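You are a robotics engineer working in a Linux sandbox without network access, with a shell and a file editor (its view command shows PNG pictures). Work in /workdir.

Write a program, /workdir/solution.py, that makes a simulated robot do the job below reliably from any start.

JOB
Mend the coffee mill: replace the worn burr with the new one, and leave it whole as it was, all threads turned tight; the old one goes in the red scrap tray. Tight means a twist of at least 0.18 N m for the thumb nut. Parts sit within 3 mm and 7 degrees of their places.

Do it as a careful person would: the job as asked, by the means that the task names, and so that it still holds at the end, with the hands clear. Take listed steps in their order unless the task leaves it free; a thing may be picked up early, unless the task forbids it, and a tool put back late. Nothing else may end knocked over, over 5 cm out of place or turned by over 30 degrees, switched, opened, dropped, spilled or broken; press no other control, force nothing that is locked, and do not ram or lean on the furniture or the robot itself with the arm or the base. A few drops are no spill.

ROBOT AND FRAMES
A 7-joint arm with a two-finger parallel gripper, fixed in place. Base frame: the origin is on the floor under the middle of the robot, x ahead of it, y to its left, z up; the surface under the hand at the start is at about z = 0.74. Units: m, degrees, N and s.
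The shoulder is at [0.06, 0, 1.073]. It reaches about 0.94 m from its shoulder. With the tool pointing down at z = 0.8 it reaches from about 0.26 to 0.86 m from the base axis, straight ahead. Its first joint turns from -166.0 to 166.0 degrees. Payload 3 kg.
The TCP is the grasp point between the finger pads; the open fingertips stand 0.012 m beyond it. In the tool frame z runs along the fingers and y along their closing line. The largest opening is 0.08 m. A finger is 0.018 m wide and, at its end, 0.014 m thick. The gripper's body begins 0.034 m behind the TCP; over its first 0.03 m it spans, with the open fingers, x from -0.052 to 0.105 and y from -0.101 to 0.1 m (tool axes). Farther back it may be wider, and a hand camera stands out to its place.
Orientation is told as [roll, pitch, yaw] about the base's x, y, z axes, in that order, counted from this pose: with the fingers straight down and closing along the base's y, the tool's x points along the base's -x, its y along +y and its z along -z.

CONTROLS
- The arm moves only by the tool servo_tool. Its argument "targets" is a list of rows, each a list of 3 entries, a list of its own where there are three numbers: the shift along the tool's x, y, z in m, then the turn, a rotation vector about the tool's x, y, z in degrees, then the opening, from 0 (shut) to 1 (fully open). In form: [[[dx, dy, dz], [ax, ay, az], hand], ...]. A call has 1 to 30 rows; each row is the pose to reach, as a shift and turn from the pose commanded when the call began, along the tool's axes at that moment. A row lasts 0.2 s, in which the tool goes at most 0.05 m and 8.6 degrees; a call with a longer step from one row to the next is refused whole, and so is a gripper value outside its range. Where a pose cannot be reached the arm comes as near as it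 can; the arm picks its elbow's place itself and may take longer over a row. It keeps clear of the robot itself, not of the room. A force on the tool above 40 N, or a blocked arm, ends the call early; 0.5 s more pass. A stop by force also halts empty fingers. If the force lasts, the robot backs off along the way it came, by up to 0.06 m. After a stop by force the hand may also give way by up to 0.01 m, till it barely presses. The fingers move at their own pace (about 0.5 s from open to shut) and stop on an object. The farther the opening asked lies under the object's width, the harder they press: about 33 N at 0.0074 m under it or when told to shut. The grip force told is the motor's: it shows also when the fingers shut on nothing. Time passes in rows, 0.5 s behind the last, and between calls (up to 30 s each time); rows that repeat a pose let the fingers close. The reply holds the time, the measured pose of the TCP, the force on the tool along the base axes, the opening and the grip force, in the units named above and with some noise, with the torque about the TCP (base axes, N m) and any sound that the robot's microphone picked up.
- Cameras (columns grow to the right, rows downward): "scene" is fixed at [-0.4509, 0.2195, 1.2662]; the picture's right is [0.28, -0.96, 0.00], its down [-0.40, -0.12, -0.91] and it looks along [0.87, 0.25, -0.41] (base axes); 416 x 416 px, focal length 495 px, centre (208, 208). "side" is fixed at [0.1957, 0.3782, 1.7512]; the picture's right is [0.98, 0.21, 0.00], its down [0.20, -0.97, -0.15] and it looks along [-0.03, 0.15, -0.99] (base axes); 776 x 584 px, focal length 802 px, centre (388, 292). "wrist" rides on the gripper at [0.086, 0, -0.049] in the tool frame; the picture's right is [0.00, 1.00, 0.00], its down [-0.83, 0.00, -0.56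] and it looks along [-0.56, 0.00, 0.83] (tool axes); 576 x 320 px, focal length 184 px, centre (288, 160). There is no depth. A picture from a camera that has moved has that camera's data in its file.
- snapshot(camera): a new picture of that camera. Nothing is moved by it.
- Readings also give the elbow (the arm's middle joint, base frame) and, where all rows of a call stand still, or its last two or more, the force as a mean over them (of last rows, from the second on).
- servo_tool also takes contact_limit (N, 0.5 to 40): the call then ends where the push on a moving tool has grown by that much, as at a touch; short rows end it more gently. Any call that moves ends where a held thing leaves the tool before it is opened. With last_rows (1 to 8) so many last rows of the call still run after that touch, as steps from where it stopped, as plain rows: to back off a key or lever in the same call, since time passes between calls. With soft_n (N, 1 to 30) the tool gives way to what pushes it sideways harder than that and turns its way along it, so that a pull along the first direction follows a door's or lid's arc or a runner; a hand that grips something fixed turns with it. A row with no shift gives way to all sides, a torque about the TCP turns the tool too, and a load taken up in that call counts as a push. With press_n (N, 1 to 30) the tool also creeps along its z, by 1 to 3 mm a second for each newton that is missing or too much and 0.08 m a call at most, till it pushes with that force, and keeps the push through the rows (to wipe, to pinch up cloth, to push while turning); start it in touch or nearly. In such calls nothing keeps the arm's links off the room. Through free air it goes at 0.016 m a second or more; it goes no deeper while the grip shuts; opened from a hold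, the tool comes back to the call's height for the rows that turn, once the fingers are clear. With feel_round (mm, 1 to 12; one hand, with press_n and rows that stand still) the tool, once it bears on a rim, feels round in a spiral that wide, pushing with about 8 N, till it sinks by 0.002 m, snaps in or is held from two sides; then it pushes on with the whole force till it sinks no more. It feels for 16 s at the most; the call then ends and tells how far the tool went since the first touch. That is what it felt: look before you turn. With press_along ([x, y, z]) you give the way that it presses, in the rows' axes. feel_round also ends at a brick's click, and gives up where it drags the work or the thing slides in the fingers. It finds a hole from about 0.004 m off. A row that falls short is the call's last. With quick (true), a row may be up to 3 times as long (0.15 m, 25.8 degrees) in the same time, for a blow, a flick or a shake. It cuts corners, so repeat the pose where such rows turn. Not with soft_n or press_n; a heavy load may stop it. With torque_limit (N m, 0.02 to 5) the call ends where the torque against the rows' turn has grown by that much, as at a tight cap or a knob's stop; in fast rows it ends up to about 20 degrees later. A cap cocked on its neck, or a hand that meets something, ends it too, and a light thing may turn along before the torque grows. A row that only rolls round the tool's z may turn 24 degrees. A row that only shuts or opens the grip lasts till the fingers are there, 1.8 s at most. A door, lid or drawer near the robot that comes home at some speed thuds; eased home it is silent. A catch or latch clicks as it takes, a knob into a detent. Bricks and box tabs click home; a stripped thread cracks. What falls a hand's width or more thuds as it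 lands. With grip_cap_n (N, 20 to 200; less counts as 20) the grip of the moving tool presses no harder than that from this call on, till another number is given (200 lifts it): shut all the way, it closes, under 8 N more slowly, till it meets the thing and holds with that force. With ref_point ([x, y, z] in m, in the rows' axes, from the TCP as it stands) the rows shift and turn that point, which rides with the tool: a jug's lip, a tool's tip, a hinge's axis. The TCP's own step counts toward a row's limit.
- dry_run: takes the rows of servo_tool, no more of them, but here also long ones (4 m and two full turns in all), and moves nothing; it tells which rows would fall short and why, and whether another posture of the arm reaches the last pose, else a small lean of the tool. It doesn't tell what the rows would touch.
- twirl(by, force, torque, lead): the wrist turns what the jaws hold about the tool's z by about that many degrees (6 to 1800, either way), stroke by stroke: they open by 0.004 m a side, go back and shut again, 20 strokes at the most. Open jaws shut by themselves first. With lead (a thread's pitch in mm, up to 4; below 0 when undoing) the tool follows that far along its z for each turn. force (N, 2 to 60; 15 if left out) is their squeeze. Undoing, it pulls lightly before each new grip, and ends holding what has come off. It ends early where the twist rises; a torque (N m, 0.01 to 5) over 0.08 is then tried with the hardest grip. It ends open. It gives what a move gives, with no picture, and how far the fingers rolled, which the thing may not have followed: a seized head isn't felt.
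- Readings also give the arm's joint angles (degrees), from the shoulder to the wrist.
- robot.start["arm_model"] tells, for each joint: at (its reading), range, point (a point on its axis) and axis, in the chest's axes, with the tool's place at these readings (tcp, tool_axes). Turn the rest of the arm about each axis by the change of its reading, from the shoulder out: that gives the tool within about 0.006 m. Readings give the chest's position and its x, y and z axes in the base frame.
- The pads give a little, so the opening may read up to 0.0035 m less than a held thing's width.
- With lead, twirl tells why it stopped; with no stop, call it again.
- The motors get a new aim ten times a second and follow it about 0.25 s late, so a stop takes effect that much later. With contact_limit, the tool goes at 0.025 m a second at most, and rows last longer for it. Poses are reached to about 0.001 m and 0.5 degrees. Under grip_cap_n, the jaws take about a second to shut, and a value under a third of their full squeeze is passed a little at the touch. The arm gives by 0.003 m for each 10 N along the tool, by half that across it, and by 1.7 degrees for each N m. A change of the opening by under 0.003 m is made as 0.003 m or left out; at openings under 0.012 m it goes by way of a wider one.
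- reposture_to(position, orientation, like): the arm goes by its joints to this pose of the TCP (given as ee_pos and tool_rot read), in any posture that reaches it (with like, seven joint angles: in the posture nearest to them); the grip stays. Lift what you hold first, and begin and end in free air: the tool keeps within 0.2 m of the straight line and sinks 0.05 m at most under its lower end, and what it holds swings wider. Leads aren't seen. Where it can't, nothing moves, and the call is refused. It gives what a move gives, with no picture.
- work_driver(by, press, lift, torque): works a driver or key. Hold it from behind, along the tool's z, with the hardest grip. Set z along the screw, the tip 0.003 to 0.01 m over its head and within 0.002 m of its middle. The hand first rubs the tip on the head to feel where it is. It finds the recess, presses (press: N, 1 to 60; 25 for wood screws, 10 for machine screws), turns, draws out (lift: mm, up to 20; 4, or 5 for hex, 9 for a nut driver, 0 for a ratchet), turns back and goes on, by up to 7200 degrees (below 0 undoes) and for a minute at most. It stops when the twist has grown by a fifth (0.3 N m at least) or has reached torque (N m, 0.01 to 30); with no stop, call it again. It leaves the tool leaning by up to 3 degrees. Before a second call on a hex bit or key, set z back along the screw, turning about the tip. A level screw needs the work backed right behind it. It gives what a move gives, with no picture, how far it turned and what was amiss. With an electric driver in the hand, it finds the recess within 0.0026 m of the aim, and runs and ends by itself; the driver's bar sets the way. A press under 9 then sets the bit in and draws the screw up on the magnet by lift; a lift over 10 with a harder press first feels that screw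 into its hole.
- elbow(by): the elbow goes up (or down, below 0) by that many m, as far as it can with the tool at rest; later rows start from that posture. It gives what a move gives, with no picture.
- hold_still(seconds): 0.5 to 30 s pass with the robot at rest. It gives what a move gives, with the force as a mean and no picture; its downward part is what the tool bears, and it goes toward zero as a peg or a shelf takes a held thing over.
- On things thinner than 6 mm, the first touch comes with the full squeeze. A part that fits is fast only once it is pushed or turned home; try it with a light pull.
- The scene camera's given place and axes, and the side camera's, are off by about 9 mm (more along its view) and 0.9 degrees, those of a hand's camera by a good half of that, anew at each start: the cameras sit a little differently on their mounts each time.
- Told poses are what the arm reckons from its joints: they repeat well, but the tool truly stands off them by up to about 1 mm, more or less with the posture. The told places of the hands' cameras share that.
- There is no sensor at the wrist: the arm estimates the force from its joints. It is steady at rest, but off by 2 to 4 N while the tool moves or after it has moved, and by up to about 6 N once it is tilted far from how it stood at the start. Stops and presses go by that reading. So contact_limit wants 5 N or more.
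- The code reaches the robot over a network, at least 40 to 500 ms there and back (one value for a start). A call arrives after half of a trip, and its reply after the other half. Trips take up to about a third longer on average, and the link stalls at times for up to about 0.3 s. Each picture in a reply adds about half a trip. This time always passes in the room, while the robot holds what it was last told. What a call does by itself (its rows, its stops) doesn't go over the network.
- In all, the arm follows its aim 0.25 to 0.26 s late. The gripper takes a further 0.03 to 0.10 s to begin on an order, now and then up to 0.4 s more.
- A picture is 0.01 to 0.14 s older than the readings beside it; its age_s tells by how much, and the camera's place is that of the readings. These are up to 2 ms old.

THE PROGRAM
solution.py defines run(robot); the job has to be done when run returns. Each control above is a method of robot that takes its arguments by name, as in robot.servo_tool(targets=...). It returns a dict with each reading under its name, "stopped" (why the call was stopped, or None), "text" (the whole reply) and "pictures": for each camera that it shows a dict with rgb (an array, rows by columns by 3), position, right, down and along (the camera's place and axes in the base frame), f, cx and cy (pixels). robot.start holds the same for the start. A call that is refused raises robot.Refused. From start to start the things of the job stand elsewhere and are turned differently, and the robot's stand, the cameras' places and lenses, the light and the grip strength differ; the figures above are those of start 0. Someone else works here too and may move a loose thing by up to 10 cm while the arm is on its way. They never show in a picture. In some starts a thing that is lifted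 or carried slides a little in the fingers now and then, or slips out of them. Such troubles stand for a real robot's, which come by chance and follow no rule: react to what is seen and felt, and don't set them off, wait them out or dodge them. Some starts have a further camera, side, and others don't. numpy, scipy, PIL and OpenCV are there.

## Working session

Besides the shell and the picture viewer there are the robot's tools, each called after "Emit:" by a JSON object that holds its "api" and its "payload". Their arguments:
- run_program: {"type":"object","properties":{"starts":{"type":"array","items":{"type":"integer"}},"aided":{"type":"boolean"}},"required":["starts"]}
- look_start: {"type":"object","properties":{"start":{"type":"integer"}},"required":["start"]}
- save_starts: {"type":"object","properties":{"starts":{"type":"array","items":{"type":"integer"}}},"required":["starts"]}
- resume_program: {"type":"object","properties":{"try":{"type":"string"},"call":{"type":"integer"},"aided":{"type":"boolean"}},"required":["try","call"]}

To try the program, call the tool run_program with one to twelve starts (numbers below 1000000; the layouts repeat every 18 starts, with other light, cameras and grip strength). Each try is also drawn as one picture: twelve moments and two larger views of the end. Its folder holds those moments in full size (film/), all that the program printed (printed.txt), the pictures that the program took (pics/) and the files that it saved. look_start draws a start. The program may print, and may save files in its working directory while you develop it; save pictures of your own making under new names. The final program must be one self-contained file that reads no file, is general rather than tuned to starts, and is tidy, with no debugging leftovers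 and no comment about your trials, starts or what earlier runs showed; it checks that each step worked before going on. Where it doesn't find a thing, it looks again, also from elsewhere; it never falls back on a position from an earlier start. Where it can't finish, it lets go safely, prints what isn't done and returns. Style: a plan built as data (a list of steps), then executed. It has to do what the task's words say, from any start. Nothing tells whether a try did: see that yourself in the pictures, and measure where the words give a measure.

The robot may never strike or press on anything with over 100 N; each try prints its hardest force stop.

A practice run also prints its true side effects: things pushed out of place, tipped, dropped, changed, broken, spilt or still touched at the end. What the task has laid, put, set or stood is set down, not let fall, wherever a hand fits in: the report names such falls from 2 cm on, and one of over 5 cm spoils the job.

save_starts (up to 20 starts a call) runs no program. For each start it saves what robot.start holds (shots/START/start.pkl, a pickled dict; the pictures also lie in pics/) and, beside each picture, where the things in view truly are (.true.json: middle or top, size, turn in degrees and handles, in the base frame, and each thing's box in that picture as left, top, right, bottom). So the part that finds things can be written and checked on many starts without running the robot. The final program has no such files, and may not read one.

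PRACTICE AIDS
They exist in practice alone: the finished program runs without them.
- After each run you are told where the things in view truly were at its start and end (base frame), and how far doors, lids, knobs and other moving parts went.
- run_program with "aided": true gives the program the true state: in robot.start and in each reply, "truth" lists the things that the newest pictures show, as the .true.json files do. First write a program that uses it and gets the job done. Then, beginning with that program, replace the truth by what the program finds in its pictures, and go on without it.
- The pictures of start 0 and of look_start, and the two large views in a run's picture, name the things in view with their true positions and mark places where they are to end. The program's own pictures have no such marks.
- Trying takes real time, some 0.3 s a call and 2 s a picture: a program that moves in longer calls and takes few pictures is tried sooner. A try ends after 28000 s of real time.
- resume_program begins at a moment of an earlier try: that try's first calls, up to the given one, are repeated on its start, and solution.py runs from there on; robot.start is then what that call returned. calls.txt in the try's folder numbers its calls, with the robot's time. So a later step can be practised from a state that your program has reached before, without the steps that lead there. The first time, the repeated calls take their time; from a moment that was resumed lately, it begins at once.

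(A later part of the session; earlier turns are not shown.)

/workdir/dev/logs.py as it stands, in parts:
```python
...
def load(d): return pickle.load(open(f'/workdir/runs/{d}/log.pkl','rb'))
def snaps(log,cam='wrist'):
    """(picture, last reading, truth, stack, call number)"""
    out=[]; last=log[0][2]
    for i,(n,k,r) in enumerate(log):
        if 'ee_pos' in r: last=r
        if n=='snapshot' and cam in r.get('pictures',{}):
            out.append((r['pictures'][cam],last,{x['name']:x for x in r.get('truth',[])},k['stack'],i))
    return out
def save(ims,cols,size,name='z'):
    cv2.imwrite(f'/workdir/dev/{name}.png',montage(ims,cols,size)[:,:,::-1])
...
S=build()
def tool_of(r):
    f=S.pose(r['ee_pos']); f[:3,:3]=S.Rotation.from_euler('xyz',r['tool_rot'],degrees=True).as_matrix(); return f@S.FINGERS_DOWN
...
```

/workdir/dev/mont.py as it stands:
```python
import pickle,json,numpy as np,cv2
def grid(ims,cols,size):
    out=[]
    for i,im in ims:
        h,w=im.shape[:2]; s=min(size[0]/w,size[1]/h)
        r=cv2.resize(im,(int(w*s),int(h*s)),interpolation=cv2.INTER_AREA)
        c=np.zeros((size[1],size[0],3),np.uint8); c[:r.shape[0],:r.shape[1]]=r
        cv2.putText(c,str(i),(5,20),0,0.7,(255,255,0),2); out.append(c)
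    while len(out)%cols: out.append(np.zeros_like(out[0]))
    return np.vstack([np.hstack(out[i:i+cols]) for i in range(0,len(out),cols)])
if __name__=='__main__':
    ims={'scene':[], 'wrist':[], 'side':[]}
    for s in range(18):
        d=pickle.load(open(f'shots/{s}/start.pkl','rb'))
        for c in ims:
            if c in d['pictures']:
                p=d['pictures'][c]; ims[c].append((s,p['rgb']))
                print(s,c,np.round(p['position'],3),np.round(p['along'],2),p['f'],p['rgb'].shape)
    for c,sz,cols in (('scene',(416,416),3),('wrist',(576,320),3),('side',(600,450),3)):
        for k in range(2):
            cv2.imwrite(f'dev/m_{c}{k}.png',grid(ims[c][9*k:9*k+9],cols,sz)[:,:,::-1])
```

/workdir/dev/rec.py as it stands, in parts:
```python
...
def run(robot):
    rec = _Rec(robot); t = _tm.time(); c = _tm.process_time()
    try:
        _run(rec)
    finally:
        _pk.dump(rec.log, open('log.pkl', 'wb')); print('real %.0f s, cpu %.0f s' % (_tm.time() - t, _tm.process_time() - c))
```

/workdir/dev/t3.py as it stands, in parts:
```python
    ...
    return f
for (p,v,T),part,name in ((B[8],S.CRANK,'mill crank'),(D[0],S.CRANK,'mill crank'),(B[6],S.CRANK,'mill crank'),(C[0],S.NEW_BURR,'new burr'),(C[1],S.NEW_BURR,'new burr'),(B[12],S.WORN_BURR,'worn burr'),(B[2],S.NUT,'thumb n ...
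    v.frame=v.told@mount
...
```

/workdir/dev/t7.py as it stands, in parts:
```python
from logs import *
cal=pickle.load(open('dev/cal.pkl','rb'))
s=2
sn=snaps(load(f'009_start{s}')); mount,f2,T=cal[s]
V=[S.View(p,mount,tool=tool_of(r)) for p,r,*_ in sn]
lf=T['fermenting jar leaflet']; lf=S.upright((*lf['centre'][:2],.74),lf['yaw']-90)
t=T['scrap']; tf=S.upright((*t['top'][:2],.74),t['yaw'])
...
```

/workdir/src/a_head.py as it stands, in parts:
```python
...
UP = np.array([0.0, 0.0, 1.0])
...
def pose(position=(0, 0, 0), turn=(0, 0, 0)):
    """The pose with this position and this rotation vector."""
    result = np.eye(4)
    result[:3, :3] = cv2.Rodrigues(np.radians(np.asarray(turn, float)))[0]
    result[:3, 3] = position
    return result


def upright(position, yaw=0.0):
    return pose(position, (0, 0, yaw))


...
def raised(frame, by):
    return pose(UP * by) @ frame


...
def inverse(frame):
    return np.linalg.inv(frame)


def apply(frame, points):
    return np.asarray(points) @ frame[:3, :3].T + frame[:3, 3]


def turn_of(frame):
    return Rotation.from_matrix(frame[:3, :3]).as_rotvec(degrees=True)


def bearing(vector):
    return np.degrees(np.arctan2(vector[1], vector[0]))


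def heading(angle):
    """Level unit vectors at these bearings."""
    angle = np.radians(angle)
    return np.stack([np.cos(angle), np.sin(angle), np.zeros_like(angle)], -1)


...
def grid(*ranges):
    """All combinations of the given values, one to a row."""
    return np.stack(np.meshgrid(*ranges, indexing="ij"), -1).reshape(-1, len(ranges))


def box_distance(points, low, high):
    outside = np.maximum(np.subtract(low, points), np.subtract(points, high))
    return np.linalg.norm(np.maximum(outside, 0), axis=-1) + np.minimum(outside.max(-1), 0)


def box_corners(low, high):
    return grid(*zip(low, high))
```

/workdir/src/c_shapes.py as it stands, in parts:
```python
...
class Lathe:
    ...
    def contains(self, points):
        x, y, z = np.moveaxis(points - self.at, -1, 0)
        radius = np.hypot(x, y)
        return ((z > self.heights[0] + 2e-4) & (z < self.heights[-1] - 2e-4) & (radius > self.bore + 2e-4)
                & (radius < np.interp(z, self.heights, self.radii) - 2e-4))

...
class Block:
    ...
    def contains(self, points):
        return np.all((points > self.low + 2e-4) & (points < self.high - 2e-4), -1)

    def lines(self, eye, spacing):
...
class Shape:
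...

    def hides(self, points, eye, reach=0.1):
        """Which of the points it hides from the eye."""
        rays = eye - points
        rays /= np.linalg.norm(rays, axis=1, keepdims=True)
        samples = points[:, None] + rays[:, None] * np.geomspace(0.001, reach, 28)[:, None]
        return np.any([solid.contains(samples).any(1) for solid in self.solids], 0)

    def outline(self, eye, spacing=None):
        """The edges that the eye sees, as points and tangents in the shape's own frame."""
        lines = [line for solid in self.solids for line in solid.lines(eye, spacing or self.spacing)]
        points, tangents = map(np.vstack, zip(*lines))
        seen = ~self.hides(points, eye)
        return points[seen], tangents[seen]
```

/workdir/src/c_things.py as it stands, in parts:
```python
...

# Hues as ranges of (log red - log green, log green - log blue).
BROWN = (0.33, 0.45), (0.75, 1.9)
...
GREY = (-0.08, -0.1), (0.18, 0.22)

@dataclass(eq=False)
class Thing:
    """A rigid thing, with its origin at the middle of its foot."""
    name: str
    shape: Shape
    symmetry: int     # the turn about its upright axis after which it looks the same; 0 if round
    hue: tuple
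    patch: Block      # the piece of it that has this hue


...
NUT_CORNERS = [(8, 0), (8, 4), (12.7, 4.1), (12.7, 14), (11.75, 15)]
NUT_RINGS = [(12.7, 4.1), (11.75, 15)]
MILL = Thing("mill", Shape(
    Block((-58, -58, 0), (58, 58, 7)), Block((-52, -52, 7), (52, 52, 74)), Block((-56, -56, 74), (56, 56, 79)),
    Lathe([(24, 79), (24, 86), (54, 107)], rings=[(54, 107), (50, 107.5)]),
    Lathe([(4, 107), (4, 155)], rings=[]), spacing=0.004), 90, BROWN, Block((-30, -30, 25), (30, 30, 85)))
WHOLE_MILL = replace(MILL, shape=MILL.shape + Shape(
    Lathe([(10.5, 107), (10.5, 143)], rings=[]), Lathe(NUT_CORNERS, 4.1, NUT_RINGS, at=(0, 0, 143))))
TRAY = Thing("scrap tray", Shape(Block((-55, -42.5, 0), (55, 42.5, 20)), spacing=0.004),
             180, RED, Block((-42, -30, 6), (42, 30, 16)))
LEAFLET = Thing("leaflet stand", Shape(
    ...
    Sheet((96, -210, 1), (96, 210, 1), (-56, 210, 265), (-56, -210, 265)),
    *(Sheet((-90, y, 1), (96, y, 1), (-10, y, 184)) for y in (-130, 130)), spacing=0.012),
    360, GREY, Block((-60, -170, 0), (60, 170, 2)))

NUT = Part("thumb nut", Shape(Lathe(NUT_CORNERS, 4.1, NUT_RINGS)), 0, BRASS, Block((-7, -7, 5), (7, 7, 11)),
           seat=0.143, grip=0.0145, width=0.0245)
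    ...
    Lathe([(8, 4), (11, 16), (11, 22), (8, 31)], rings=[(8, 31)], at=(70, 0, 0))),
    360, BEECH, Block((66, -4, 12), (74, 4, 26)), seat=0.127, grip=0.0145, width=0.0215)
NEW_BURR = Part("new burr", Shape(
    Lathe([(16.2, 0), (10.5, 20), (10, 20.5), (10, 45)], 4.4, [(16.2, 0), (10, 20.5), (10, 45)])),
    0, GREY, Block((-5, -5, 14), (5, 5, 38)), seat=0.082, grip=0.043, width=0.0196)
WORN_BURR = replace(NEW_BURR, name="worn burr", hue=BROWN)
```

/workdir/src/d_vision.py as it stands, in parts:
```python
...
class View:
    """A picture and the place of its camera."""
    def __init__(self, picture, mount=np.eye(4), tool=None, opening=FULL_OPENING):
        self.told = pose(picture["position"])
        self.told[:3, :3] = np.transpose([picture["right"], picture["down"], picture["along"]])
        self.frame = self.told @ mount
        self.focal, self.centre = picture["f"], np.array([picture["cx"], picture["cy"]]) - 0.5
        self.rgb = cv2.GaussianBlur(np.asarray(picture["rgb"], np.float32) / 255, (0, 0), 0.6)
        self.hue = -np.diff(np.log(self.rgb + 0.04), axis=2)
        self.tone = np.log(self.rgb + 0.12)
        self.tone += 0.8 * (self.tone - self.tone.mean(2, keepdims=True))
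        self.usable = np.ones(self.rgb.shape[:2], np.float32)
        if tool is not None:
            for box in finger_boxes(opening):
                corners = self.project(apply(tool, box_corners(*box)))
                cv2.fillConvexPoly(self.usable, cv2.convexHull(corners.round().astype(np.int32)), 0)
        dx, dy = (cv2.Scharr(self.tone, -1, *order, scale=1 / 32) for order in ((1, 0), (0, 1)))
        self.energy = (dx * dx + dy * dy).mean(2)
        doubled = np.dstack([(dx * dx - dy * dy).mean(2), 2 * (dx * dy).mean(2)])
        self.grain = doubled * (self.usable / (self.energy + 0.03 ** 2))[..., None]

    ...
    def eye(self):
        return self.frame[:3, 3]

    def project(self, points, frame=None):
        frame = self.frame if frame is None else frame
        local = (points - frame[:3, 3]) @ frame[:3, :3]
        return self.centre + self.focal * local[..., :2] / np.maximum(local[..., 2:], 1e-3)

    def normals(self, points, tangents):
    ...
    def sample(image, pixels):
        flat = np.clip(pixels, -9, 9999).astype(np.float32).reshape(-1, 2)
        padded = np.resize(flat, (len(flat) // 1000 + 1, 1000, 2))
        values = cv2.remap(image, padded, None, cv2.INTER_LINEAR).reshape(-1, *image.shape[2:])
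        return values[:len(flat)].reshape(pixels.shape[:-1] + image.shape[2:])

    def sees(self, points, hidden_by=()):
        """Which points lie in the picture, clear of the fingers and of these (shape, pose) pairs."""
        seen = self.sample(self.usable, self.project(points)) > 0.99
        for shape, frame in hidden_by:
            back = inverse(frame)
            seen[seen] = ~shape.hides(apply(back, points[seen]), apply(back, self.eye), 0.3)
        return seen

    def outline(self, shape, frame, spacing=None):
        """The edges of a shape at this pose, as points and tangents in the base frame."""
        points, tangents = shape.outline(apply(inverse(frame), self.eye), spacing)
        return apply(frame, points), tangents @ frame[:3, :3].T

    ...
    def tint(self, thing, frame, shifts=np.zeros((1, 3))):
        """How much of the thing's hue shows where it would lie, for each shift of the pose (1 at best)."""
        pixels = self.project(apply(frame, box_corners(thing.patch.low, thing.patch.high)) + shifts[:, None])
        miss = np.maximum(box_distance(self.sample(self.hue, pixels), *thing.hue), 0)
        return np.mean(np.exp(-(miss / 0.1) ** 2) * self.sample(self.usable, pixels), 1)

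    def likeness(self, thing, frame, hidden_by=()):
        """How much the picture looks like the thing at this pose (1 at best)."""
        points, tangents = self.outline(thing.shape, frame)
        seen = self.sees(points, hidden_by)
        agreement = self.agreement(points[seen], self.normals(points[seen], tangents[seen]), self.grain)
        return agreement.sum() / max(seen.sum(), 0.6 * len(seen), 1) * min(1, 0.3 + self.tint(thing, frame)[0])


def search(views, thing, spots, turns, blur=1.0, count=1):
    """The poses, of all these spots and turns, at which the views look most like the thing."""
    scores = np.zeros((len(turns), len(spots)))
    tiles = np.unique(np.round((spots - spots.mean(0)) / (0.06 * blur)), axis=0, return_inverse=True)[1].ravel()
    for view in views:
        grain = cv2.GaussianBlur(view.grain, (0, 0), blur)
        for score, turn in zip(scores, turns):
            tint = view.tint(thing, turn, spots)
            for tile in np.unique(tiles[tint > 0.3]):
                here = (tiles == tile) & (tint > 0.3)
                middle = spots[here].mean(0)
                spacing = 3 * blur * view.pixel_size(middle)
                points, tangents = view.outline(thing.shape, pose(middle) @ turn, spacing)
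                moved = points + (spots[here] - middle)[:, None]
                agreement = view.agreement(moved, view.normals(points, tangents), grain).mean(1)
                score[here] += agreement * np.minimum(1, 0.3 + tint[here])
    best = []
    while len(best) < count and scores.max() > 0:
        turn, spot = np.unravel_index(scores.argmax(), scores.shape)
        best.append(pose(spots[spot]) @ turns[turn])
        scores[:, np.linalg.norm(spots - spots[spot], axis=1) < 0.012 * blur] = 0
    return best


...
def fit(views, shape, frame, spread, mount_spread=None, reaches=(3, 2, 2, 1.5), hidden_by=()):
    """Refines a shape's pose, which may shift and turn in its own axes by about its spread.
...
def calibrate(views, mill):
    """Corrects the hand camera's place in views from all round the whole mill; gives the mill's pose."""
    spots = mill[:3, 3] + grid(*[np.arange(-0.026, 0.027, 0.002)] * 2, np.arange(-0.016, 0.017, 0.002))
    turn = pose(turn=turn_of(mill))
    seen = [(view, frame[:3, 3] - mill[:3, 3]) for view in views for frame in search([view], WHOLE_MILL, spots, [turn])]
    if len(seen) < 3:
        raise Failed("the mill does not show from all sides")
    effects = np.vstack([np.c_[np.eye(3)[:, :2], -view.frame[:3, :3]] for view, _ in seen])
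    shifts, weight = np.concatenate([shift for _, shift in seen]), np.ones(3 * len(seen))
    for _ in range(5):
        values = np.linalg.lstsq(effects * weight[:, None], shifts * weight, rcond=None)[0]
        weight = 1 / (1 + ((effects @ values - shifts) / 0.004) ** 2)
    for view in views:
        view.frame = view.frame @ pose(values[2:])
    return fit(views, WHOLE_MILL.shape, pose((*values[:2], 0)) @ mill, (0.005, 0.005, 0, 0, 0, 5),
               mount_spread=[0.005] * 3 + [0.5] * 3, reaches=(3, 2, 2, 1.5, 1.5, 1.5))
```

```bash
cd /workdir; python3 - <<'E'
s=open('src/c_things.py').read()
a=s.index('# Hues as'); b=s.index('@dataclass')
s=s[:a]+'''# Colours as ranges of (log red - log green, log green - log blue, log green).
BROWN = (0.33, 0.45, -3), (0.75, 1.9, 0)
BRASS = (0.05, 0.45, -3), (0.38, 2.4, 1)
BEECH = (0.12, 0.16, -1.6), (0.34, 0.55, 1)
RED = (0.35, -0.15, -4), (2.2, 0.45, 0)
STEEL = (-0.08, -0.1, -3), (0.18, 0.22, 1)
WHITE = (-0.06, -0.06, -0.45), (0.14, 0.2, 1)


'''+s[b:]
s=s.replace("360, GREY","360, WHITE").replace("0, GREY","0, STEEL").replace("hue: tuple","colour: tuple").replace("this hue","this colour").replace("hue=BROWN","colour=BROWN")
open('src/c_things.py','w').write(s)
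s=open('src/d_vision.py').read()
s=s.replace("""        self.hue = -np.diff(np.log(self.rgb + 0.04), axis=2)
""","""        self.colour = np.log(self.rgb + 0.04) @ np.float32([[1, 0, 0], [-1, 1, 1], [0, -1, 0]])
""").replace("self.sample(self.hue, pixels), *thing.hue","self.sample(self.colour, pixels), *thing.colour").replace("thing's hue","thing's colour")
s+='''

def disc(centre, radius, step):
    """Level spots round a centre."""
    ticks = np.arange(-radius, radius + step / 2, step)
    spots = grid(ticks, ticks, [0])
    return centre + spots[np.linalg.norm(spots, axis=1) <= radius]


def likeness(views, thing, frame, hidden_by=()):
    """How much the better half of the views look like the thing at this pose."""
    values = sorted(view.likeness(thing, frame, hidden_by) for view in views)
    return np.mean(values[len(values) // 2:])


def candidates(views, thing, spots, blur=1.0, hidden_by=()):
    """Pairs of likeness and pose for a thing that stands on one of the spots, the best first."""
    turns = [upright((0, 0, 0), yaw) for yaw in range(0, thing.symmetry or 1, 10)]
    spread, reaches = (0.01, 0.01, 0.001, 0, 0, 8 * bool(thing.symmetry)), (2.5 * blur, 1.5 * blur + 1, 2, 1.5)
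    poses = [fit(views, thing.shape, frame, spread, reaches=reaches, hidden_by=hidden_by)
             for frame in search(views, thing, spots, turns, blur, count=5)]
    return sorted(((likeness(views, thing, frame, hidden_by), frame) for frame in poses), key=lambda pair: -pair[0])
'''
open('src/d_vision.py','w').write(s)
E
cat > dev/t9.py <<'E'
from logs import *
import time
cal={}
def rep(name,c,true,yaw=None,sym=360):
    if not c: return f'{name} NONE'
    e=np.linalg.norm(c[0][1][:2,3]-true[:2]); false=max([a for a,f in c if np.linalg.norm(f[:2,3]-true[:2])>.03],default=0)
    dy='' if yaw is None else ' %.1f°'%((S.bearing(c[0][1][:3,0])-yaw+sym/2)%sym-sym/2)
    return f'{name} {c[0][0]:.2f}/{false:.2f} {e*1e3:.1f}mm{dy} {time.time()-t0:.1f}s|'
for s in (0,1,2,3,4,5,6,8,9,10,11,12):
    sn=snaps(load(f'009_start{s}')); T={}
    for x in sn: T.update(x[2])
    V=[S.View(p,tool=tool_of(r)) for p,r,*_ in sn]
    fr=S.upright((*T['thumb nut']['centre'][:2],.74),T['worn burr']['yaw']+90)
    t0=time.time(); c=S.candidates(V[:1],S.WHOLE_MILL,S.disc(fr[:3,3]+(.02,.01,0),.15,.004),1.5); o=[rep('mill',c,fr[:3,3],T['worn burr']['yaw'],90)]
    t0=time.time(); f2=S.calibrate(V[1:],c[0][1]); mount=S.inverse(V[1].told)@V[1].frame; V[0].frame=V[0].told@mount
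    cal[s]=mount,f2,T
    print(s,np.round(mount[:3,3]*1e3,2),np.round(S.turn_of(mount),2),np.round((f2-fr)[:3,3]*1e3,2),'%.2f %.1fs'%(S.likeness(V[1:],S.WHOLE_MILL,f2),time.time()-t0))
    hid=[(S.WHOLE_MILL.shape,f2)]
    t0=time.time(); c=S.candidates(V[1:],S.CRANK,f2[None,:3,3]+(0,0,.127),1.5,[(S.NUT.shape,S.raised(f2,.143))]); o.append(rep('crank',c,f2[:3,3],T['mill crank']['yaw']))
    t0=time.time(); c=S.candidates(V[:4],S.TRAY,S.disc(f2[:3,3],.4,.005),2,hid); o.append(rep('tray',c,np.array(T['scrap']['top']),T['scrap']['yaw'],180))
    lf=T['fermenting jar leaflet']
    t0=time.time(); c=S.candidates(V[:4],S.LEAFLET,S.disc(f2[:3,3],.5,.012),4,hid); o.append(rep('leaf',c,np.array(lf['centre']),lf['yaw']-90))
    t0=time.time(); c=S.candidates(V[:4],S.NEW_BURR,S.disc(f2[:3,3],.33,.003),1,hid); o.append(rep('burr',c,np.array(T['new burr']['centre'])))
    print('   ',*o)
pickle.dump(cal,open('dev/cal.pkl','wb'))
E
python3 dev/t9.py
```

```text
0 [-0.43  1.52  5.69] [ 0.39 -0.36 -0.24] [-0.73  0.06 -0.57] 0.68 7.5s
    mill 0.56/0.00 3.1mm 0.3° 1.8s| crank 0.61/0.00 1.5mm 0.3° 1.4s| tray 0.75/0.39 0.2mm -3.4° 11.6s| leaf 0.43/0.38 2.1mm -1.6° 12.4s| burr 0.43/0.24 0.3mm 2.4s|
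1 [-2.76  3.79  7.29] [-0.01 -0.36 -0.26] [ 1.29  0.32 -0.28] 0.69 8.1s
    mill 0.67/0.00 3.0mm -0.5° 2.2s| crank 0.52/0.00 0.6mm -2.3° 1.0s| tray 0.79/0.37 2.8mm -1.3° 11.1s| leaf 0.54/0.32 3.5mm -0.1° 8.6s| burr 0.47/0.22 1.8mm 2.2s|
2 [-8.6  -4.04  0.71] [-0.19 -0.17 -0.1 ] [ 0.05 -0.78 -0.99] 0.70 7.5s
    mill 0.69/0.21 10.0mm -0.1° 1.6s| crank 0.69/0.00 0.5mm -0.7° 0.8s| tray 0.74/0.37 3.3mm -0.6° 7.9s| leaf 0.51/0.29 5.1mm -0.1° 11.0s| burr 0.60/0.24 1.5mm 2.2s|
3 [4.54 0.37 7.91] [ 0.39 -0.02  0.04] [ 0.4  -0.46  0.02] 0.76 6.6s
    mill 0.70/0.00 5.6mm -0.1° 1.4s| crank 0.70/0.00 0.5mm -0.2° 0.3s| tray 0.80/0.37 1.5mm -1.7° 5.7s| leaf 0.52/0.27 2.7mm -0.3° 14.0s| burr 0.48/0.29 0.8mm 3.2s|
4 [-0.17 -4.72 -3.34] [ 0.22 -0.27 -0.1 ] [-1.52  0.53 -1.25] 0.71 6.8s
    mill 0.68/0.33 11.7mm -0.4° 1.4s| crank 0.66/0.00 0.2mm -0.5° 0.7s| tray 0.79/0.37 1.9mm 0.1° 9.2s| leaf 0.57/0.33 5.0mm -0.1° 11.9s| burr 0.57/0.25 0.8mm 3.0s|
5 [ 0.24 -2.58 -0.88] [ 0.12 -0.15 -0.17] [ 0.62  0.23 -0.77] 0.73 6.4s
    mill 0.69/0.26 7.8mm 0.1° 1.6s| crank 0.69/0.00 0.6mm -0.2° 0.5s| tray 0.81/0.37 1.3mm 0.3° 6.5s| leaf 0.51/0.26 3.0mm -0.2° 11.6s| burr 0.57/0.29 1.7mm 3.2s|
6 [-2.51 -4.44 -1.07] [-0.02 -0.18 -0.16] [ 1.63 -1.33 -0.95] 0.68 6.8s
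    mill 0.66/0.00 7.7mm 0.6° 2.3s| crank 0.68/0.00 0.4mm 0.3° 0.6s| tray 0.76/0.34 4.0mm 0.9° 7.9s| leaf 0.61/0.33 3.8mm 0.4° 13.5s| burr 0.57/0.29 1.9mm 2.8s|
8 [-3.51  0.18  1.07] [-0.12  0.07 -0.03] [ 1.5   0.39 -0.91] 0.71 7.6s
    mill 0.68/0.22 4.8mm 0.7° 1.9s| crank 0.53/0.00 0.8mm -2.1° 0.8s| tray 0.77/0.37 3.2mm 0.4° 11.1s| leaf 0.53/0.45 2.5mm 0.3° 12.5s| burr 0.52/0.24 1.9mm 2.9s|
9 [ 0.58  5.4  -4.63] [-0.22  0.12  0.03] [ 0.18 -0.73 -0.91] 0.73 7.4s
    mill 0.65/0.00 6.1mm 2.4° 1.8s| crank 0.69/0.00 0.4mm -0.1° 0.9s| tray 0.80/0.35 2.8mm -1.2° 9.3s| leaf 0.59/0.25 4.5mm 0.0° 13.2s| burr 0.50/0.23 0.7mm 3.2s|
10 [ 4.04 -3.24 -2.37] [ 0.65 -0.07 -0.03] [-0.71  0.48 -0.77] 0.68 8.3s
    mill 0.48/0.23 8.9mm 0.3° 3.2s| crank 0.65/0.00 1.1mm 1.3° 0.7s| tray 0.79/0.36 3.4mm 0.6° 10.5s| leaf 0.43/0.41 3.5mm 0.7° 21.3s| burr 0.63/0.28 1.0mm 3.8s|
11 [ 0.37 -1.75  7.43] [0.34 0.44 0.26] [1.19 0.38 0.47] 0.69 7.9s
    mill 0.66/0.17 4.1mm -0.4° 2.4s| crank 0.62/0.00 0.6mm -0.8° 1.0s| tray 0.78/0.39 2.4mm -0.4° 9.8s| leaf 0.43/0.33 1.9mm 0.3° 17.6s| burr 0.58/0.20 1.1mm 3.5s|
12 [-3.87 -1.41  0.7 ] [-0.13  0.05  0.02] [-0.54 -0.87 -1.09] 0.74 8.9s
    mill 0.69/0.23 4.2mm 1.2° 2.2s| crank 0.70/0.00 0.6mm 0.5° 0.6s| tray 0.78/0.39 2.3mm -0.1° 11.2s| leaf 0.61/0.31 4.1mm 0.0° 13.6s| burr 0.48/0.24 0.8mm 3.5s|
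```

```bash
cd /workdir; cat >> src/d_vision.py <<'E'


def bare_table(views, centre, hidden_by):
    """Spots of the plain table top round a centre, and for each how far it is bare all round."""
    step, count = 0.004, 201
    ticks = (np.arange(count) - count // 2) * step
    spots = centre + grid(ticks, ticks, [0])
    roughness = np.full((len(views), len(spots)), np.nan)
    for row, view in zip(roughness, views):
        seen = view.sees(spots, hidden_by)
        row[seen] = view.sample(cv2.dilate(view.energy, np.ones((3, 3))), view.project(spots[seen])) ** 0.5
    often = np.isfinite(roughness).sum(0) >= 2
    plain = np.zeros(len(spots), np.uint8)
    plain[often] = np.nanpercentile(roughness[:, often], 35, axis=0) < 0.035
    room = cv2.distanceTransform(np.pad(plain.reshape(count, count), 1), cv2.DIST_L2, 5)[1:-1, 1:-1] * step
    labels = cv2.connectedComponents(np.uint8(room > 0.012))[1].ravel()
    near = (np.linalg.norm(spots - centre, axis=1) < 0.12) & (labels > 0)
    joined = np.isin(labels, labels[near])
    return spots[joined], room.ravel()[joined]
E
cat > dev/t10.py <<'E'
from logs import *
import time
cal=pickle.load(open('dev/cal.pkl','rb'))
ims=[]
for s in cal:
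    sn=snaps(load(f'009_start{s}')); mount,f2,T=cal[s]
    V=[S.View(p,mount,tool=tool_of(r)) for p,r,*_ in sn]
    t0=time.time(); sp,room=S.bare_table(V,f2[:3,3],[(S.WHOLE_MILL.shape,f2)]); print(s,time.time()-t0)
    g=np.stack(np.meshgrid(np.arange(-.4,.4,.002),np.arange(.4,-.4,-.002),[0]),-1)[:,:,0]
    fr=S.upright(f2[:3,3],T['worn burr']['yaw']+90)
    im=(V[0].sample(V[0].rgb,V[0].project(S.apply(fr,g)))*255).astype(np.uint8).copy()
    for p,r in zip(S.apply(S.inverse(fr),sp),room):
        cv2.circle(im,(int((p[0]+.4)/.002),int((.4-p[1])/.002)),0,(0,255,0) if r>.04 else (0,0,255))
    ims.append((s,im))
save(ims,4,(400,400))
E
python3 dev/t10.py
```

```text
0 10.518426895141602
1 13.724989414215088
2 14.666948556900024
3 9.142239570617676
4 11.405507802963257
5 9.05360198020935
6 10.53993010520935
8 9.170342683792114
9 8.833415269851685
10 10.048555612564087
11 8.715322256088257
12 11.716939926147461
```

View /workdir/dev/z.png

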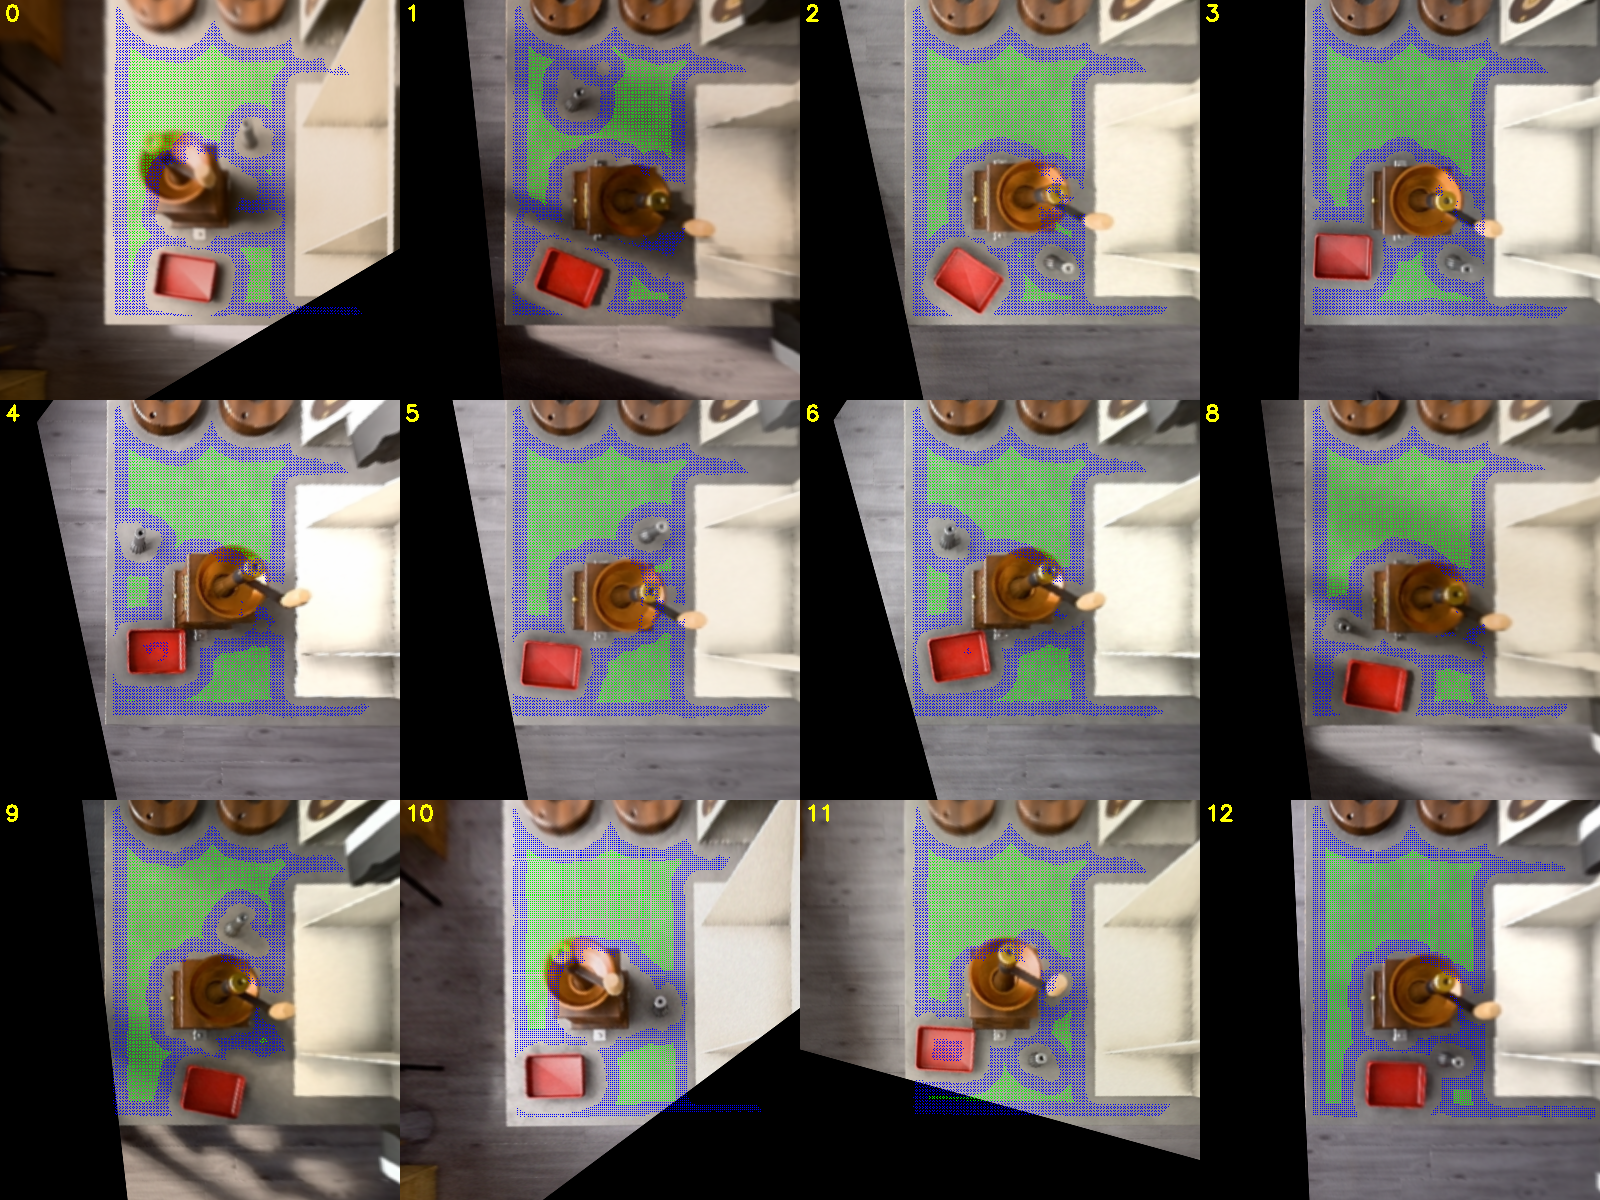

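```bash
cd /workdir; python3 - <<'E'
s=open('src/c_shapes.py').read()
old=s[s.index("    def hides(self"):s.index("    def outline(self, eye")]
new='''    def hides(self, points, eye, reach=0.1):
        """Which of the points it hides from the eye."""
        rays = eye - points
        rays /= np.linalg.norm(rays, axis=1, keepdims=True)
        ends = (np.array(self.box)[:, None] - points) / np.where(rays == 0, 1e-9, rays)
        crossing = ends.max(0).min(1) > np.maximum(ends.min(0).max(1), 0)
        samples = points[crossing, None] + rays[crossing, None] * (np.geomspace(0.001, reach, 24)[:, None])
        crossing[crossing] = np.any([solid.contains(samples).any(1) for solid in self.solids], 0)
        return crossing

'''
s=s.replace(old,new)
s=s.replace("        return np.all((points > self.low + 2e-4) & (points < self.high - 2e-4), -1)\n",
"""        inside = np.abs(points - (self.low + self.high) / 2) < (self.high - self.low) / 2 - 2e-4
        return inside[..., 0] & inside[..., 1] & inside[..., 2]
""")
open('src/c_shapes.py','w').write(s)
s=open('src/d_vision.py').read()
old=s[s.index("    roughness = np.full"):s.index("    room = cv2.dist")]
new='''    sightings, plain = np.zeros((2, len(spots)))
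    for view in views:
        seen = view.sees(spots, hidden_by)
        sightings += seen
        plain += seen & (view.sample(cv2.dilate(view.energy, np.ones((3, 3))), view.project(spots)) < 0.035 ** 2)
    plain = np.uint8((plain >= 2) & (plain > 0.4 * sightings))
'''
s=s.replace(old,new)
s=s.replace("""        for score, turn in zip(scores, turns):
            tint = view.tint(thing, turn, spots)
""","""        shown = view.sees(spots + turns[0][:3, :3] @ np.mean(thing.shape.box, 0))
        for score, turn in zip(scores, turns):
            tint = np.zeros(len(spots))
            tint[shown] = view.tint(thing, turn, spots[shown])
""")
s=s.replace("""        pixels = self.project(apply(frame, box_corners(thing.patch.low, thing.patch.high)) + shifts[:, None])
        miss = np.maximum(box_distance(self.sample(self.colour, pixels), *thing.colour), 0)
        return np.mean(np.exp(-(miss / 0.1) ** 2) * self.sample(self.usable, pixels), 1)
""","""        if thing.colour not in self.tints:
            miss = np.maximum(box_distance(self.colour, *thing.colour), 0)
            self.tints[thing.colour] = np.float32(np.exp(-(miss / 0.1) ** 2)) * self.usable
        patch = apply(frame, box_corners(thing.patch.low, thing.patch.high))
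        return self.sample(self.tints[thing.colour], self.project(patch + shifts[:, None])).mean(1)
""")
s=s.replace("        self.tone = np.log(self.rgb + 0.12)\n","        self.tints = {}\n        self.tone = np.log(self.rgb + 0.12)\n")
s=s.replace("spread, reaches = (0.01, 0.01, 0.001, 0, 0,","spread, reaches = (0.01, 0.01, 0, 0, 0,")
open('src/d_vision.py','w').write(s)
E
python3 dev/t10.py | head -3; cat > dev/t11.py <<'E'
from logs import *
import cProfile,pstats
cal=pickle.load(open('dev/cal.pkl','rb'))
s=10
sn=snaps(load(f'009_start{s}')); mount,f2,T=cal[s]
V=[S.View(p,mount,tool=tool_of(r)) for p,r,*_ in sn]; hid=[(S.WHOLE_MILL.shape,f2)]
def f():
    import time
    t=time.time(); S.calibrate(V[1:],f2); print(time.time()-t)
    t=time.time(); S.candidates(V[:4],S.TRAY,S.disc(f2[:3,3],.4,.005),2,hid); print(time.time()-t)
    t=time.time(); c=S.candidates(V[:4],S.LEAFLET,S.disc(f2[:3,3],.45,.012),4,hid); print(time.time()-t)
    print([(round(a,2),round(S.likeness(V,S.LEAFLET,f,hid),2),np.round(f[:2,3],3),round(S.bearing(f[:3,0]))) for a,f in c],T['fermenting jar leaflet'])
cProfile.run('f()','/tmp/p'); pstats.Stats('/tmp/p').sort_stats('tottime').print_stats(10)
E
python3 dev/t11.py | cut -c1-420
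```

```text
0 0.6588687896728516
1 0.7226707935333252
2 0.6303513050079346
7.793545246124268
7.6178905963897705
13.432825088500977
[(np.float64(0.36), np.float64(0.3), array([0.652, 0.147]), -90), (np.float64(0.34), np.float64(0.33), array([0.992, 0.528]), 90), (np.float64(0.32), np.float64(0.33), array([0.73 , 0.526]), 91), (np.float64(0.32), np.float64(0.31), array([0.927, 0.527]), 91), (np.float64(0.28), np.float64(0.26), array([0.78 , 0.526]), 91)] {'name': 'fermenting jar leaflet', 'centre': [0.65, 0.144, 0.873], 'size': [0.42, 0.193, 0.265
Sat Dec 26 16:53:39 2026    /tmp/p

         2468576 function calls (2468256 primitive calls) in 29.212 seconds

   Ordered by: internal time
   List reduced from 275 to 10 due to restriction <10>

   ncalls  tottime  percall  cumtime  percall filename:lineno(function)
    11203    7.448    0.001    7.448    0.001 /tmp/sol.py:479(project)
        8    2.880    0.360   26.325    3.291 /tmp/sol.py:551(search)
     4181    2.390    0.001    2.390    0.001 {remap}
    41212    1.350    0.000    4.216    0.000 /tmp/sol.py:355(segment)
     2815    1.269    0.000   10.429    0.004 /tmp/sol.py:530(agreement)
    47336    1.156    0.000    1.156    0.000 {method 'reduce' of 'numpy.ufunc' objects}
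     3246    1.023    0.000    3.214    0.001 /tmp/sol.py:372(hides)
```

```bash
cd /workdir; cat > src/c_shapes.py <<'E'


# ------------------------------------------------------------------------------ shapes

def segment(a, b, spacing):
    """Points and tangents along a straight edge."""
    length = np.sqrt((b - a) @ (b - a))
    count = int(round(length / spacing))
    shares = (np.arange(count)[:, None] + 0.5) / max(count, 1)
    return a + shares * (b - a), np.broadcast_to((b - a) / length, (count, 3))


def passage(points, rays, low, high):
    """How far along each ray it enters and leaves a box."""
    near, far = ((corner - points) / np.where(rays == 0, 1e-9, rays) for corner in (low, high))
    return np.maximum(np.minimum(near, far).max(1), 0), np.maximum(near, far).min(1)


class Lathe:
    """A solid turned about an upright axis from (radius, height) corners, foot first."""

    def __init__(self, corners, bore=0.0, rings=None, at=(0, 0, 0)):
        self.radii, self.heights = np.transpose(corners) / 1000
        self.bore, self.at = bore / 1000, np.divide(at, 1000)
        ends = [(bore, corners[0][1]), (bore, corners[-1][1])] if bore else []
        self.rings = np.divide(list(corners if rings is None else rings) + ends, 1000)

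    def blocks(self, points, rays):
        widest, points = self.radii.max(), points - self.at
        enter, leave = passage(points, rays, (-widest, -widest, self.heights[0]), (widest, widest, self.heights[-1]))
        blocked = leave > enter + 5e-4
        along = np.linspace(enter[blocked], leave[blocked], 16)[1:-1]
        x, y, z = points[blocked].T[:, None] + rays[blocked].T[:, None] * along
        radius = np.hypot(x, y)
        blocked[blocked] = np.any((radius > self.bore) & (radius < np.interp(z, self.heights, self.radii) - 3e-4), 0)
        return blocked

    def lines(self, eye, spacing):
        """Points and tangents of its rings, and of its flanks as the eye sees them."""
        for radius, height in self.rings:
            count = int(max(10, 2 * np.pi * radius / spacing))
            out = heading(np.arange(count) * 360 / count)
            yield self.at + radius * out + height * UP, out[:, [1, 0, 2]] * (-1, 1, 0)
        eye = eye - self.at
        for r0, r1, z0, z1 in zip(self.radii, self.radii[1:], self.heights, self.heights[1:]):
            cosine = (r0 + (r1 - r0) / (z1 - z0) * (eye[2] - z0)) / max(np.hypot(*eye[:2]), 1e-6)
            if abs(cosine) < 1:
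                for out in heading(bearing(eye) + np.degrees(np.arccos(cosine)) * np.array([-1, 1])):
                    yield segment(self.at + r0 * out + z0 * UP, self.at + r1 * out + z1 * UP, spacing)

    def surface(self, spacing):
        rings = []
        for z in np.linspace(self.heights[0], self.heights[-1], int(np.ptp(self.heights) / spacing) + 2):
            radius = np.interp(z, self.heights, self.radii)
            angles = np.linspace(0, 360, int(2 * np.pi * radius / spacing) + 6, endpoint=False)
            rings.append(self.at + radius * heading(angles) + z * UP)
        return np.vstack(rings)


class Block:
    """A box between two corners."""

    def __init__(self, low, high):
        self.low, self.high = np.divide(low, 1000), np.divide(high, 1000)
        self.corners = box_corners(self.low, self.high)

    def blocks(self, points, rays):
        enter, leave = passage(points, rays, self.low + 2e-4, self.high - 2e-4)
        return leave > enter

    def lines(self, eye, spacing):
        return [segment(self.corners[i], self.corners[i | bit], spacing)
                for i in range(8) for bit in (1, 2, 4) if not i & bit]

    def surface(self, spacing):
        points = grid(*(np.linspace(a, b, int((b - a) / spacing) + 2) for a, b in zip(self.low, self.high)))
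        return points[box_distance(points, self.low, self.high) > -1e-4]


class Sheet:
    """A flat piece of card with three or four corners."""

    def __init__(self, *corners):
        self.corners = np.divide(corners, 1000)
        self.sides = np.roll(self.corners, -1, 0) - self.corners
        self.normal = np.cross(*self.sides[:2])

    def blocks(self, points, rays):
        along = (self.corners[0] - points) @ self.normal / (rays @ self.normal + 1e-15)
        inward = np.cross(self.normal, self.sides)
        inside = (points + along[:, None] * rays) @ inward.T > np.sum(self.corners * inward, 1)
        return (along > 0.002) & inside.all(1)

    def lines(self, eye, spacing):
        return [segment(corner, corner + side, spacing) for corner, side in zip(self.corners, self.sides)]

    def surface(self, spacing):
        a, b, c, d = self.corners[[0, 1, 2, -1]]
        s, t = grid(*(np.linspace(0, 1, int(np.linalg.norm(e) / spacing) + 2) for e in (b - a, d - a))).T[..., None]
        return (a + s * (b - a)) * (1 - t) + (d + s * (c - d)) * t


class Shape:
    """Solids, given in millimetres, that make up one rigid body."""

    def __init__(self, *solids, spacing=0.002):
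        self.solids, self.spacing = solids, spacing
        self.cloud = np.vstack([solid.surface(max(0.004, 2 * spacing)) for solid in solids])
        self.middle = (self.cloud.min(0) + self.cloud.max(0)) / 2

    def hides(self, points, eye):
        """Which of the points it hides from the eye."""
        rays = eye - points
        rays /= np.linalg.norm(rays, axis=1, keepdims=True)
        return np.any([solid.blocks(points, rays) for solid in self.solids], 0)

    def outline(self, eye, spacing=None):
        """The edges that the eye sees, as points and tangents in the shape's own frame."""
        lines = [line for solid in self.solids for line in solid.lines(eye, spacing or self.spacing)]
        points, tangents = map(np.vstack, zip(*lines))
        seen = ~self.hides(points, eye)
        return points[seen], tangents[seen]
E
python3 - <<'E'
s=open('src/c_things.py').read()
s=s.replace("    patch: Block      # the piece of it that has this colour","    patch: np.ndarray  # points of it that have this colour")
import re
for b in ("Block((-30, -30, 25), (30, 30, 85))","Block((-42, -30, 6), (42, 30, 16))","Block((-7, -7, 5), (7, 7, 11))","Block((66, -4, 12), (74, 4, 26))","Block((-5, -5, 14), (5, 5, 38))"):
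    s=s.replace(b,b+".corners")
s=s.replace("Block((-60, -170, 0), (60, 170, 2)))","np.array([(x, y, z) for x, z in ((-70, 0), (60, 0), (20, 132), (-40, 237)) for y in (-180, 0, 180)]) / 1000)")
s=s.replace("""WHOLE_MILL = replace(MILL, shape=MILL.shape + Shape(
    Lathe([(10.5, 107), (10.5, 143)], rings=[]), Lathe(NUT_CORNERS, 4.1, NUT_RINGS, at=(0, 0, 143))))""",
"""WHOLE_MILL = replace(MILL, shape=Shape(
    *MILL.shape.solids[:-1], Lathe([(10.5, 107), (10.5, 143)], rings=[]),
    Lathe(NUT_CORNERS, 4.1, NUT_RINGS, at=(0, 0, 143)), spacing=0.003))""")
s=s.replace("spacing=0.012","spacing=0.008")
open('src/c_things.py','w').write(s)
s=open('src/d_vision.py').read()
s=s.replace("apply(back, self.eye), 0.3)","apply(back, self.eye))")
s=s.replace("turns[0][:3, :3] @ np.mean(thing.shape.box, 0)","turns[0][:3, :3] @ thing.shape.middle")
s=s.replace("""        patch = apply(frame, box_corners(thing.patch.low, thing.patch.high))
        return self.sample(self.tints[thing.colour], self.project(patch + shifts[:, None])).mean(1)
""","""        pixels = self.project(apply(frame, thing.patch) + shifts[:, None])
        shown = np.maximum(self.sample(self.usable, pixels).mean(1), 0.6)
        return self.sample(self.tints[thing.colour], pixels).mean(1) / shown
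""")
s=s.replace("""        local = (points - frame[:3, 3]) @ frame[:3, :3]
        return self.centre + self.focal * local[..., :2] / np.maximum(local[..., 2:], 1e-3)
""","""        x, y, z = frame[:3, :3].T @ points.reshape(-1, 3).T - (frame[:3, 3] @ frame[:3, :3])[:, None]
        scale = self.focal / np.maximum(z, 1e-3)
        return np.c_[self.centre[0] + scale * x, self.centre[1] + scale * y].reshape(*points.shape[:-1], 2)
""")
s=s.replace("""        flat = np.clip(pixels, -9, 9999).astype(np.float32).reshape(-1, 2)
        padded = np.resize(flat, (len(flat) // 1000 + 1, 1000, 2))
        values = cv2.remap(image, padded, None, cv2.INTER_LINEAR).reshape(-1, *image.shape[2:])
        return values[:len(flat)].reshape(pixels.shape[:-1] + image.shape[2:])
""","""        count = pixels.size // 2
        table = np.zeros((count // 500 + 1, 500, 2), np.float32)
        table.reshape(-1, 2)[:count] = pixels.reshape(-1, 2)
        values = cv2.remap(image, table.clip(-9, 9999), None, cv2.INTER_LINEAR).reshape(-1, *image.shape[2:])
        return values[:count].reshape(pixels.shape[:-1] + image.shape[2:])
""")
s=s.replace("for tile in np.unique(tiles[tint > 0.3]):","for tile in np.unique(tiles[tint > 0.4]):").replace("(tint > 0.3)","(tint > 0.4)")
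s=s.replace("agreement * np.minimum(1, 0.3 + tint[here])","agreement * np.minimum(1, 0.2 + tint[here])").replace("min(1, 0.3 + self.tint","min(1, 0.2 + self.tint")
s=s.replace("spots = mill[:3, 3] + grid(*[np.arange(-0.026, 0.027, 0.002)] * 2, np.arange(-0.016, 0.017, 0.002))","spots = mill[:3, 3] + grid(*[np.arange(-0.025, 0.026, 0.0025)] * 2, np.arange(-0.015, 0.016, 0.003))")
s=s.replace("search([view], WHOLE_MILL, spots, [turn])","search([view], WHOLE_MILL, spots, [turn], 1.5)")
open('src/d_vision.py','w').write(s)
E
python3 dev/t11.py | cut -c1-420; python3 dev/t9.py
```

```text
2.0933454036712646
4.646400213241577
10.287955522537231
[(np.float64(0.5), np.float64(0.44), array([0.6  , 0.146]), 91), (np.float64(0.42), np.float64(0.35), array([0.652, 0.147]), -90), (np.float64(0.29), np.float64(0.22), array([0.709, 0.525]), 91), (np.float64(0.26), np.float64(0.21), array([0.66 , 0.339]), -89), (np.float64(0.25), np.float64(0.19), array([0.973, 0.528]), 90)] {'name': 'fermenting jar leaflet', 'centre': [0.65, 0.144, 0.873], 'size': [0.42, 0.193, 0.26
Sat Dec 26 16:54:40 2026    /tmp/p

         2191272 function calls (2190584 primitive calls) in 17.381 seconds

   Ordered by: internal time
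   List reduced from 263 to 10 due to restriction <10>

   ncalls  tottime  percall  cumtime  percall filename:lineno(function)
     4256    1.955    0.000    1.955    0.000 {remap}
    10537    1.789    0.000    2.770    0.000 /tmp/sol.py:485(project)
        8    1.652    0.206   14.918    1.865 /tmp/sol.py:560(search)
    38472    1.543    0.000    2.846    0.000 /tmp/sol.py:276(segment)
    38875    1.011    0.000    1.011    0.000 {method 'reduce' of 'numpy.ufunc' objects}
     7236    0.562    0.000    1.924    0.000 /tmp/sol.py:359(blocks)
     2593    0.512    0.000    3.216    0.001 /tmp/sol.py:538(agreement)
      297    0.423    0.001    2.541    0.009 /tmp/sol.py:543(tint)


0 [-0.56  1.9   5.2 ] [ 0.4  -0.32 -0.2 ] [-0.71  0.08 -0.  ] 0.68 1.9s
    mill 0.52/0.00 2.9mm 0.2° 1.1s| crank 0.62/0.00 1.5mm 0.3° 1.0s| tray 0.64/0.41 13.8mm 1.4° 6.0s| leaf 0.50/0.47 3.0mm -1.5° 7.6s| burr 0.43/0.24 0.4mm 2.1s|
1 [-2.73  3.94  7.01] [-0.01 -0.37 -0.25] [ 1.3   0.31 -0.  ] 0.69 3.3s
    mill 0.67/0.00 3.0mm -0.6° 2.0s| crank 0.54/0.00 0.6mm -2.0° 1.1s| tray 0.79/0.33 2.9mm -1.1° 5.8s| leaf 0.59/0.27 2.7mm 0.0° 5.5s| burr 0.47/0.23 1.8mm 2.9s|
2 [-8.53 -3.49 -0.07] [-0.19 -0.19 -0.1 ] [ 0.04 -0.79 -0.  ] 0.71 2.2s
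    mill 0.69/0.00 10.0mm -0.1° 1.3s| crank 0.67/0.00 0.5mm -0.3° 0.8s| tray 0.75/0.34 3.7mm -0.6° 5.2s| leaf 0.47/0.33 2.3mm -0.1° 9.5s| burr 0.58/0.22 1.5mm 3.6s|
3 [4.53 0.32 7.91] [ 0.38 -0.01  0.04] [ 0.4  -0.43 -0.  ] 0.79 2.8s
    mill 0.69/0.00 5.6mm -0.1° 1.0s| crank 0.71/0.00 0.5mm -0.2° 0.7s| tray 0.81/0.33 2.0mm -1.5° 5.0s| leaf 0.55/0.37 1.7mm -0.2° 9.1s| burr 0.48/0.27 1.0mm 2.8s|
4 [-0.13 -4.02 -4.38] [ 0.22 -0.28 -0.08] [-1.52  0.53 -0.  ] 0.72 3.2s
    mill 0.68/0.33 11.7mm -0.4° 1.9s| crank 0.68/0.00 0.1mm -0.4° 2.2s| tray 0.77/0.36 2.1mm 0.7° 8.1s| leaf 0.59/0.35 0.6mm -0.2° 11.0s| burr 0.56/0.26 1.1mm 2.5s|
5 [ 0.07 -2.06 -1.47] [ 0.15 -0.1  -0.13] [ 0.65  0.22 -0.  ] 0.75 4.2s
    mill 0.70/0.23 7.4mm -0.0° 1.1s| crank 0.70/0.00 0.5mm 0.1° 0.8s| tray 0.81/0.35 2.5mm -1.0° 9.2s| leaf 0.52/0.31 1.2mm -0.2° 9.9s| burr 0.54/0.29 1.1mm 2.9s|
6 [-2.56 -3.93 -1.81] [-0.02 -0.16 -0.12] [ 1.62 -1.33 -0.  ] 0.69 2.3s
    mill 0.66/0.00 7.5mm 0.7° 1.1s| crank 0.69/0.00 0.2mm 0.4° 0.6s| tray 0.77/0.32 2.4mm 0.3° 5.1s| leaf 0.61/0.32 2.4mm 0.3° 9.7s| burr 0.55/0.29 2.2mm 2.8s|
8 [-3.57  0.66  0.37] [-0.13  0.09 -0.04] [ 1.49  0.41 -0.  ] 0.71 2.5s
    mill 0.67/0.00 4.4mm 0.6° 1.1s| crank 0.54/0.00 0.7mm -1.4° 0.7s| tray 0.77/0.37 2.9mm 0.4° 9.6s| leaf 0.54/0.36 2.3mm 0.5° 8.7s| burr 0.49/0.24 2.5mm 4.3s|
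9 [ 0.52  5.85 -5.4 ] [-0.23  0.15  0.02] [ 0.18 -0.72 -0.  ] 0.75 3.9s
    mill 0.63/0.00 6.6mm 3.4° 1.6s| crank 0.70/0.00 0.4mm 0.0° 1.2s| tray 0.79/0.31 1.0mm -0.4° 7.9s| leaf 0.61/0.34 2.9mm 0.1° 12.7s| burr 0.48/0.24 0.4mm 3.8s|
10 [ 4.07 -2.87 -2.88] [ 0.65 -0.07 -0.02] [-0.73  0.48 -0.  ] 0.65 2.0s
    mill 0.41/0.00 8.6mm 0.4° 1.0s| crank 0.67/0.00 1.1mm 1.3° 0.6s| tray 0.76/0.34 0.4mm 0.6° 5.9s| leaf 0.51/0.51 51.2mm -179.5° 13.5s| burr 0.62/0.28 1.3mm 5.0s|
11 [ 0.27 -2.    7.84] [0.34 0.47 0.28] [ 1.18  0.38 -0.  ] 0.68 4.2s
    mill 0.65/0.13 5.1mm -0.0° 2.7s| crank 0.61/0.00 0.6mm -0.7° 1.1s| tray 0.74/0.35 2.7mm -0.3° 6.0s| leaf 0.44/0.43 0.5mm 0.4° 9.2s| burr 0.57/0.20 0.9mm 3.0s|
12 [-3.93 -0.8  -0.19] [-0.13  0.06  0.04] [-0.53 -0.85 -0.  ] 0.75 2.7s
    mill 0.69/0.22 4.1mm 1.4° 1.0s| crank 0.70/0.00 0.6mm 0.5° 0.6s| tray 0.77/0.43 1.7mm 1.4° 4.6s| leaf 0.63/0.44 3.2mm 0.2° 6.5s| burr 0.47/0.25 1.0mm 4.7s|
```

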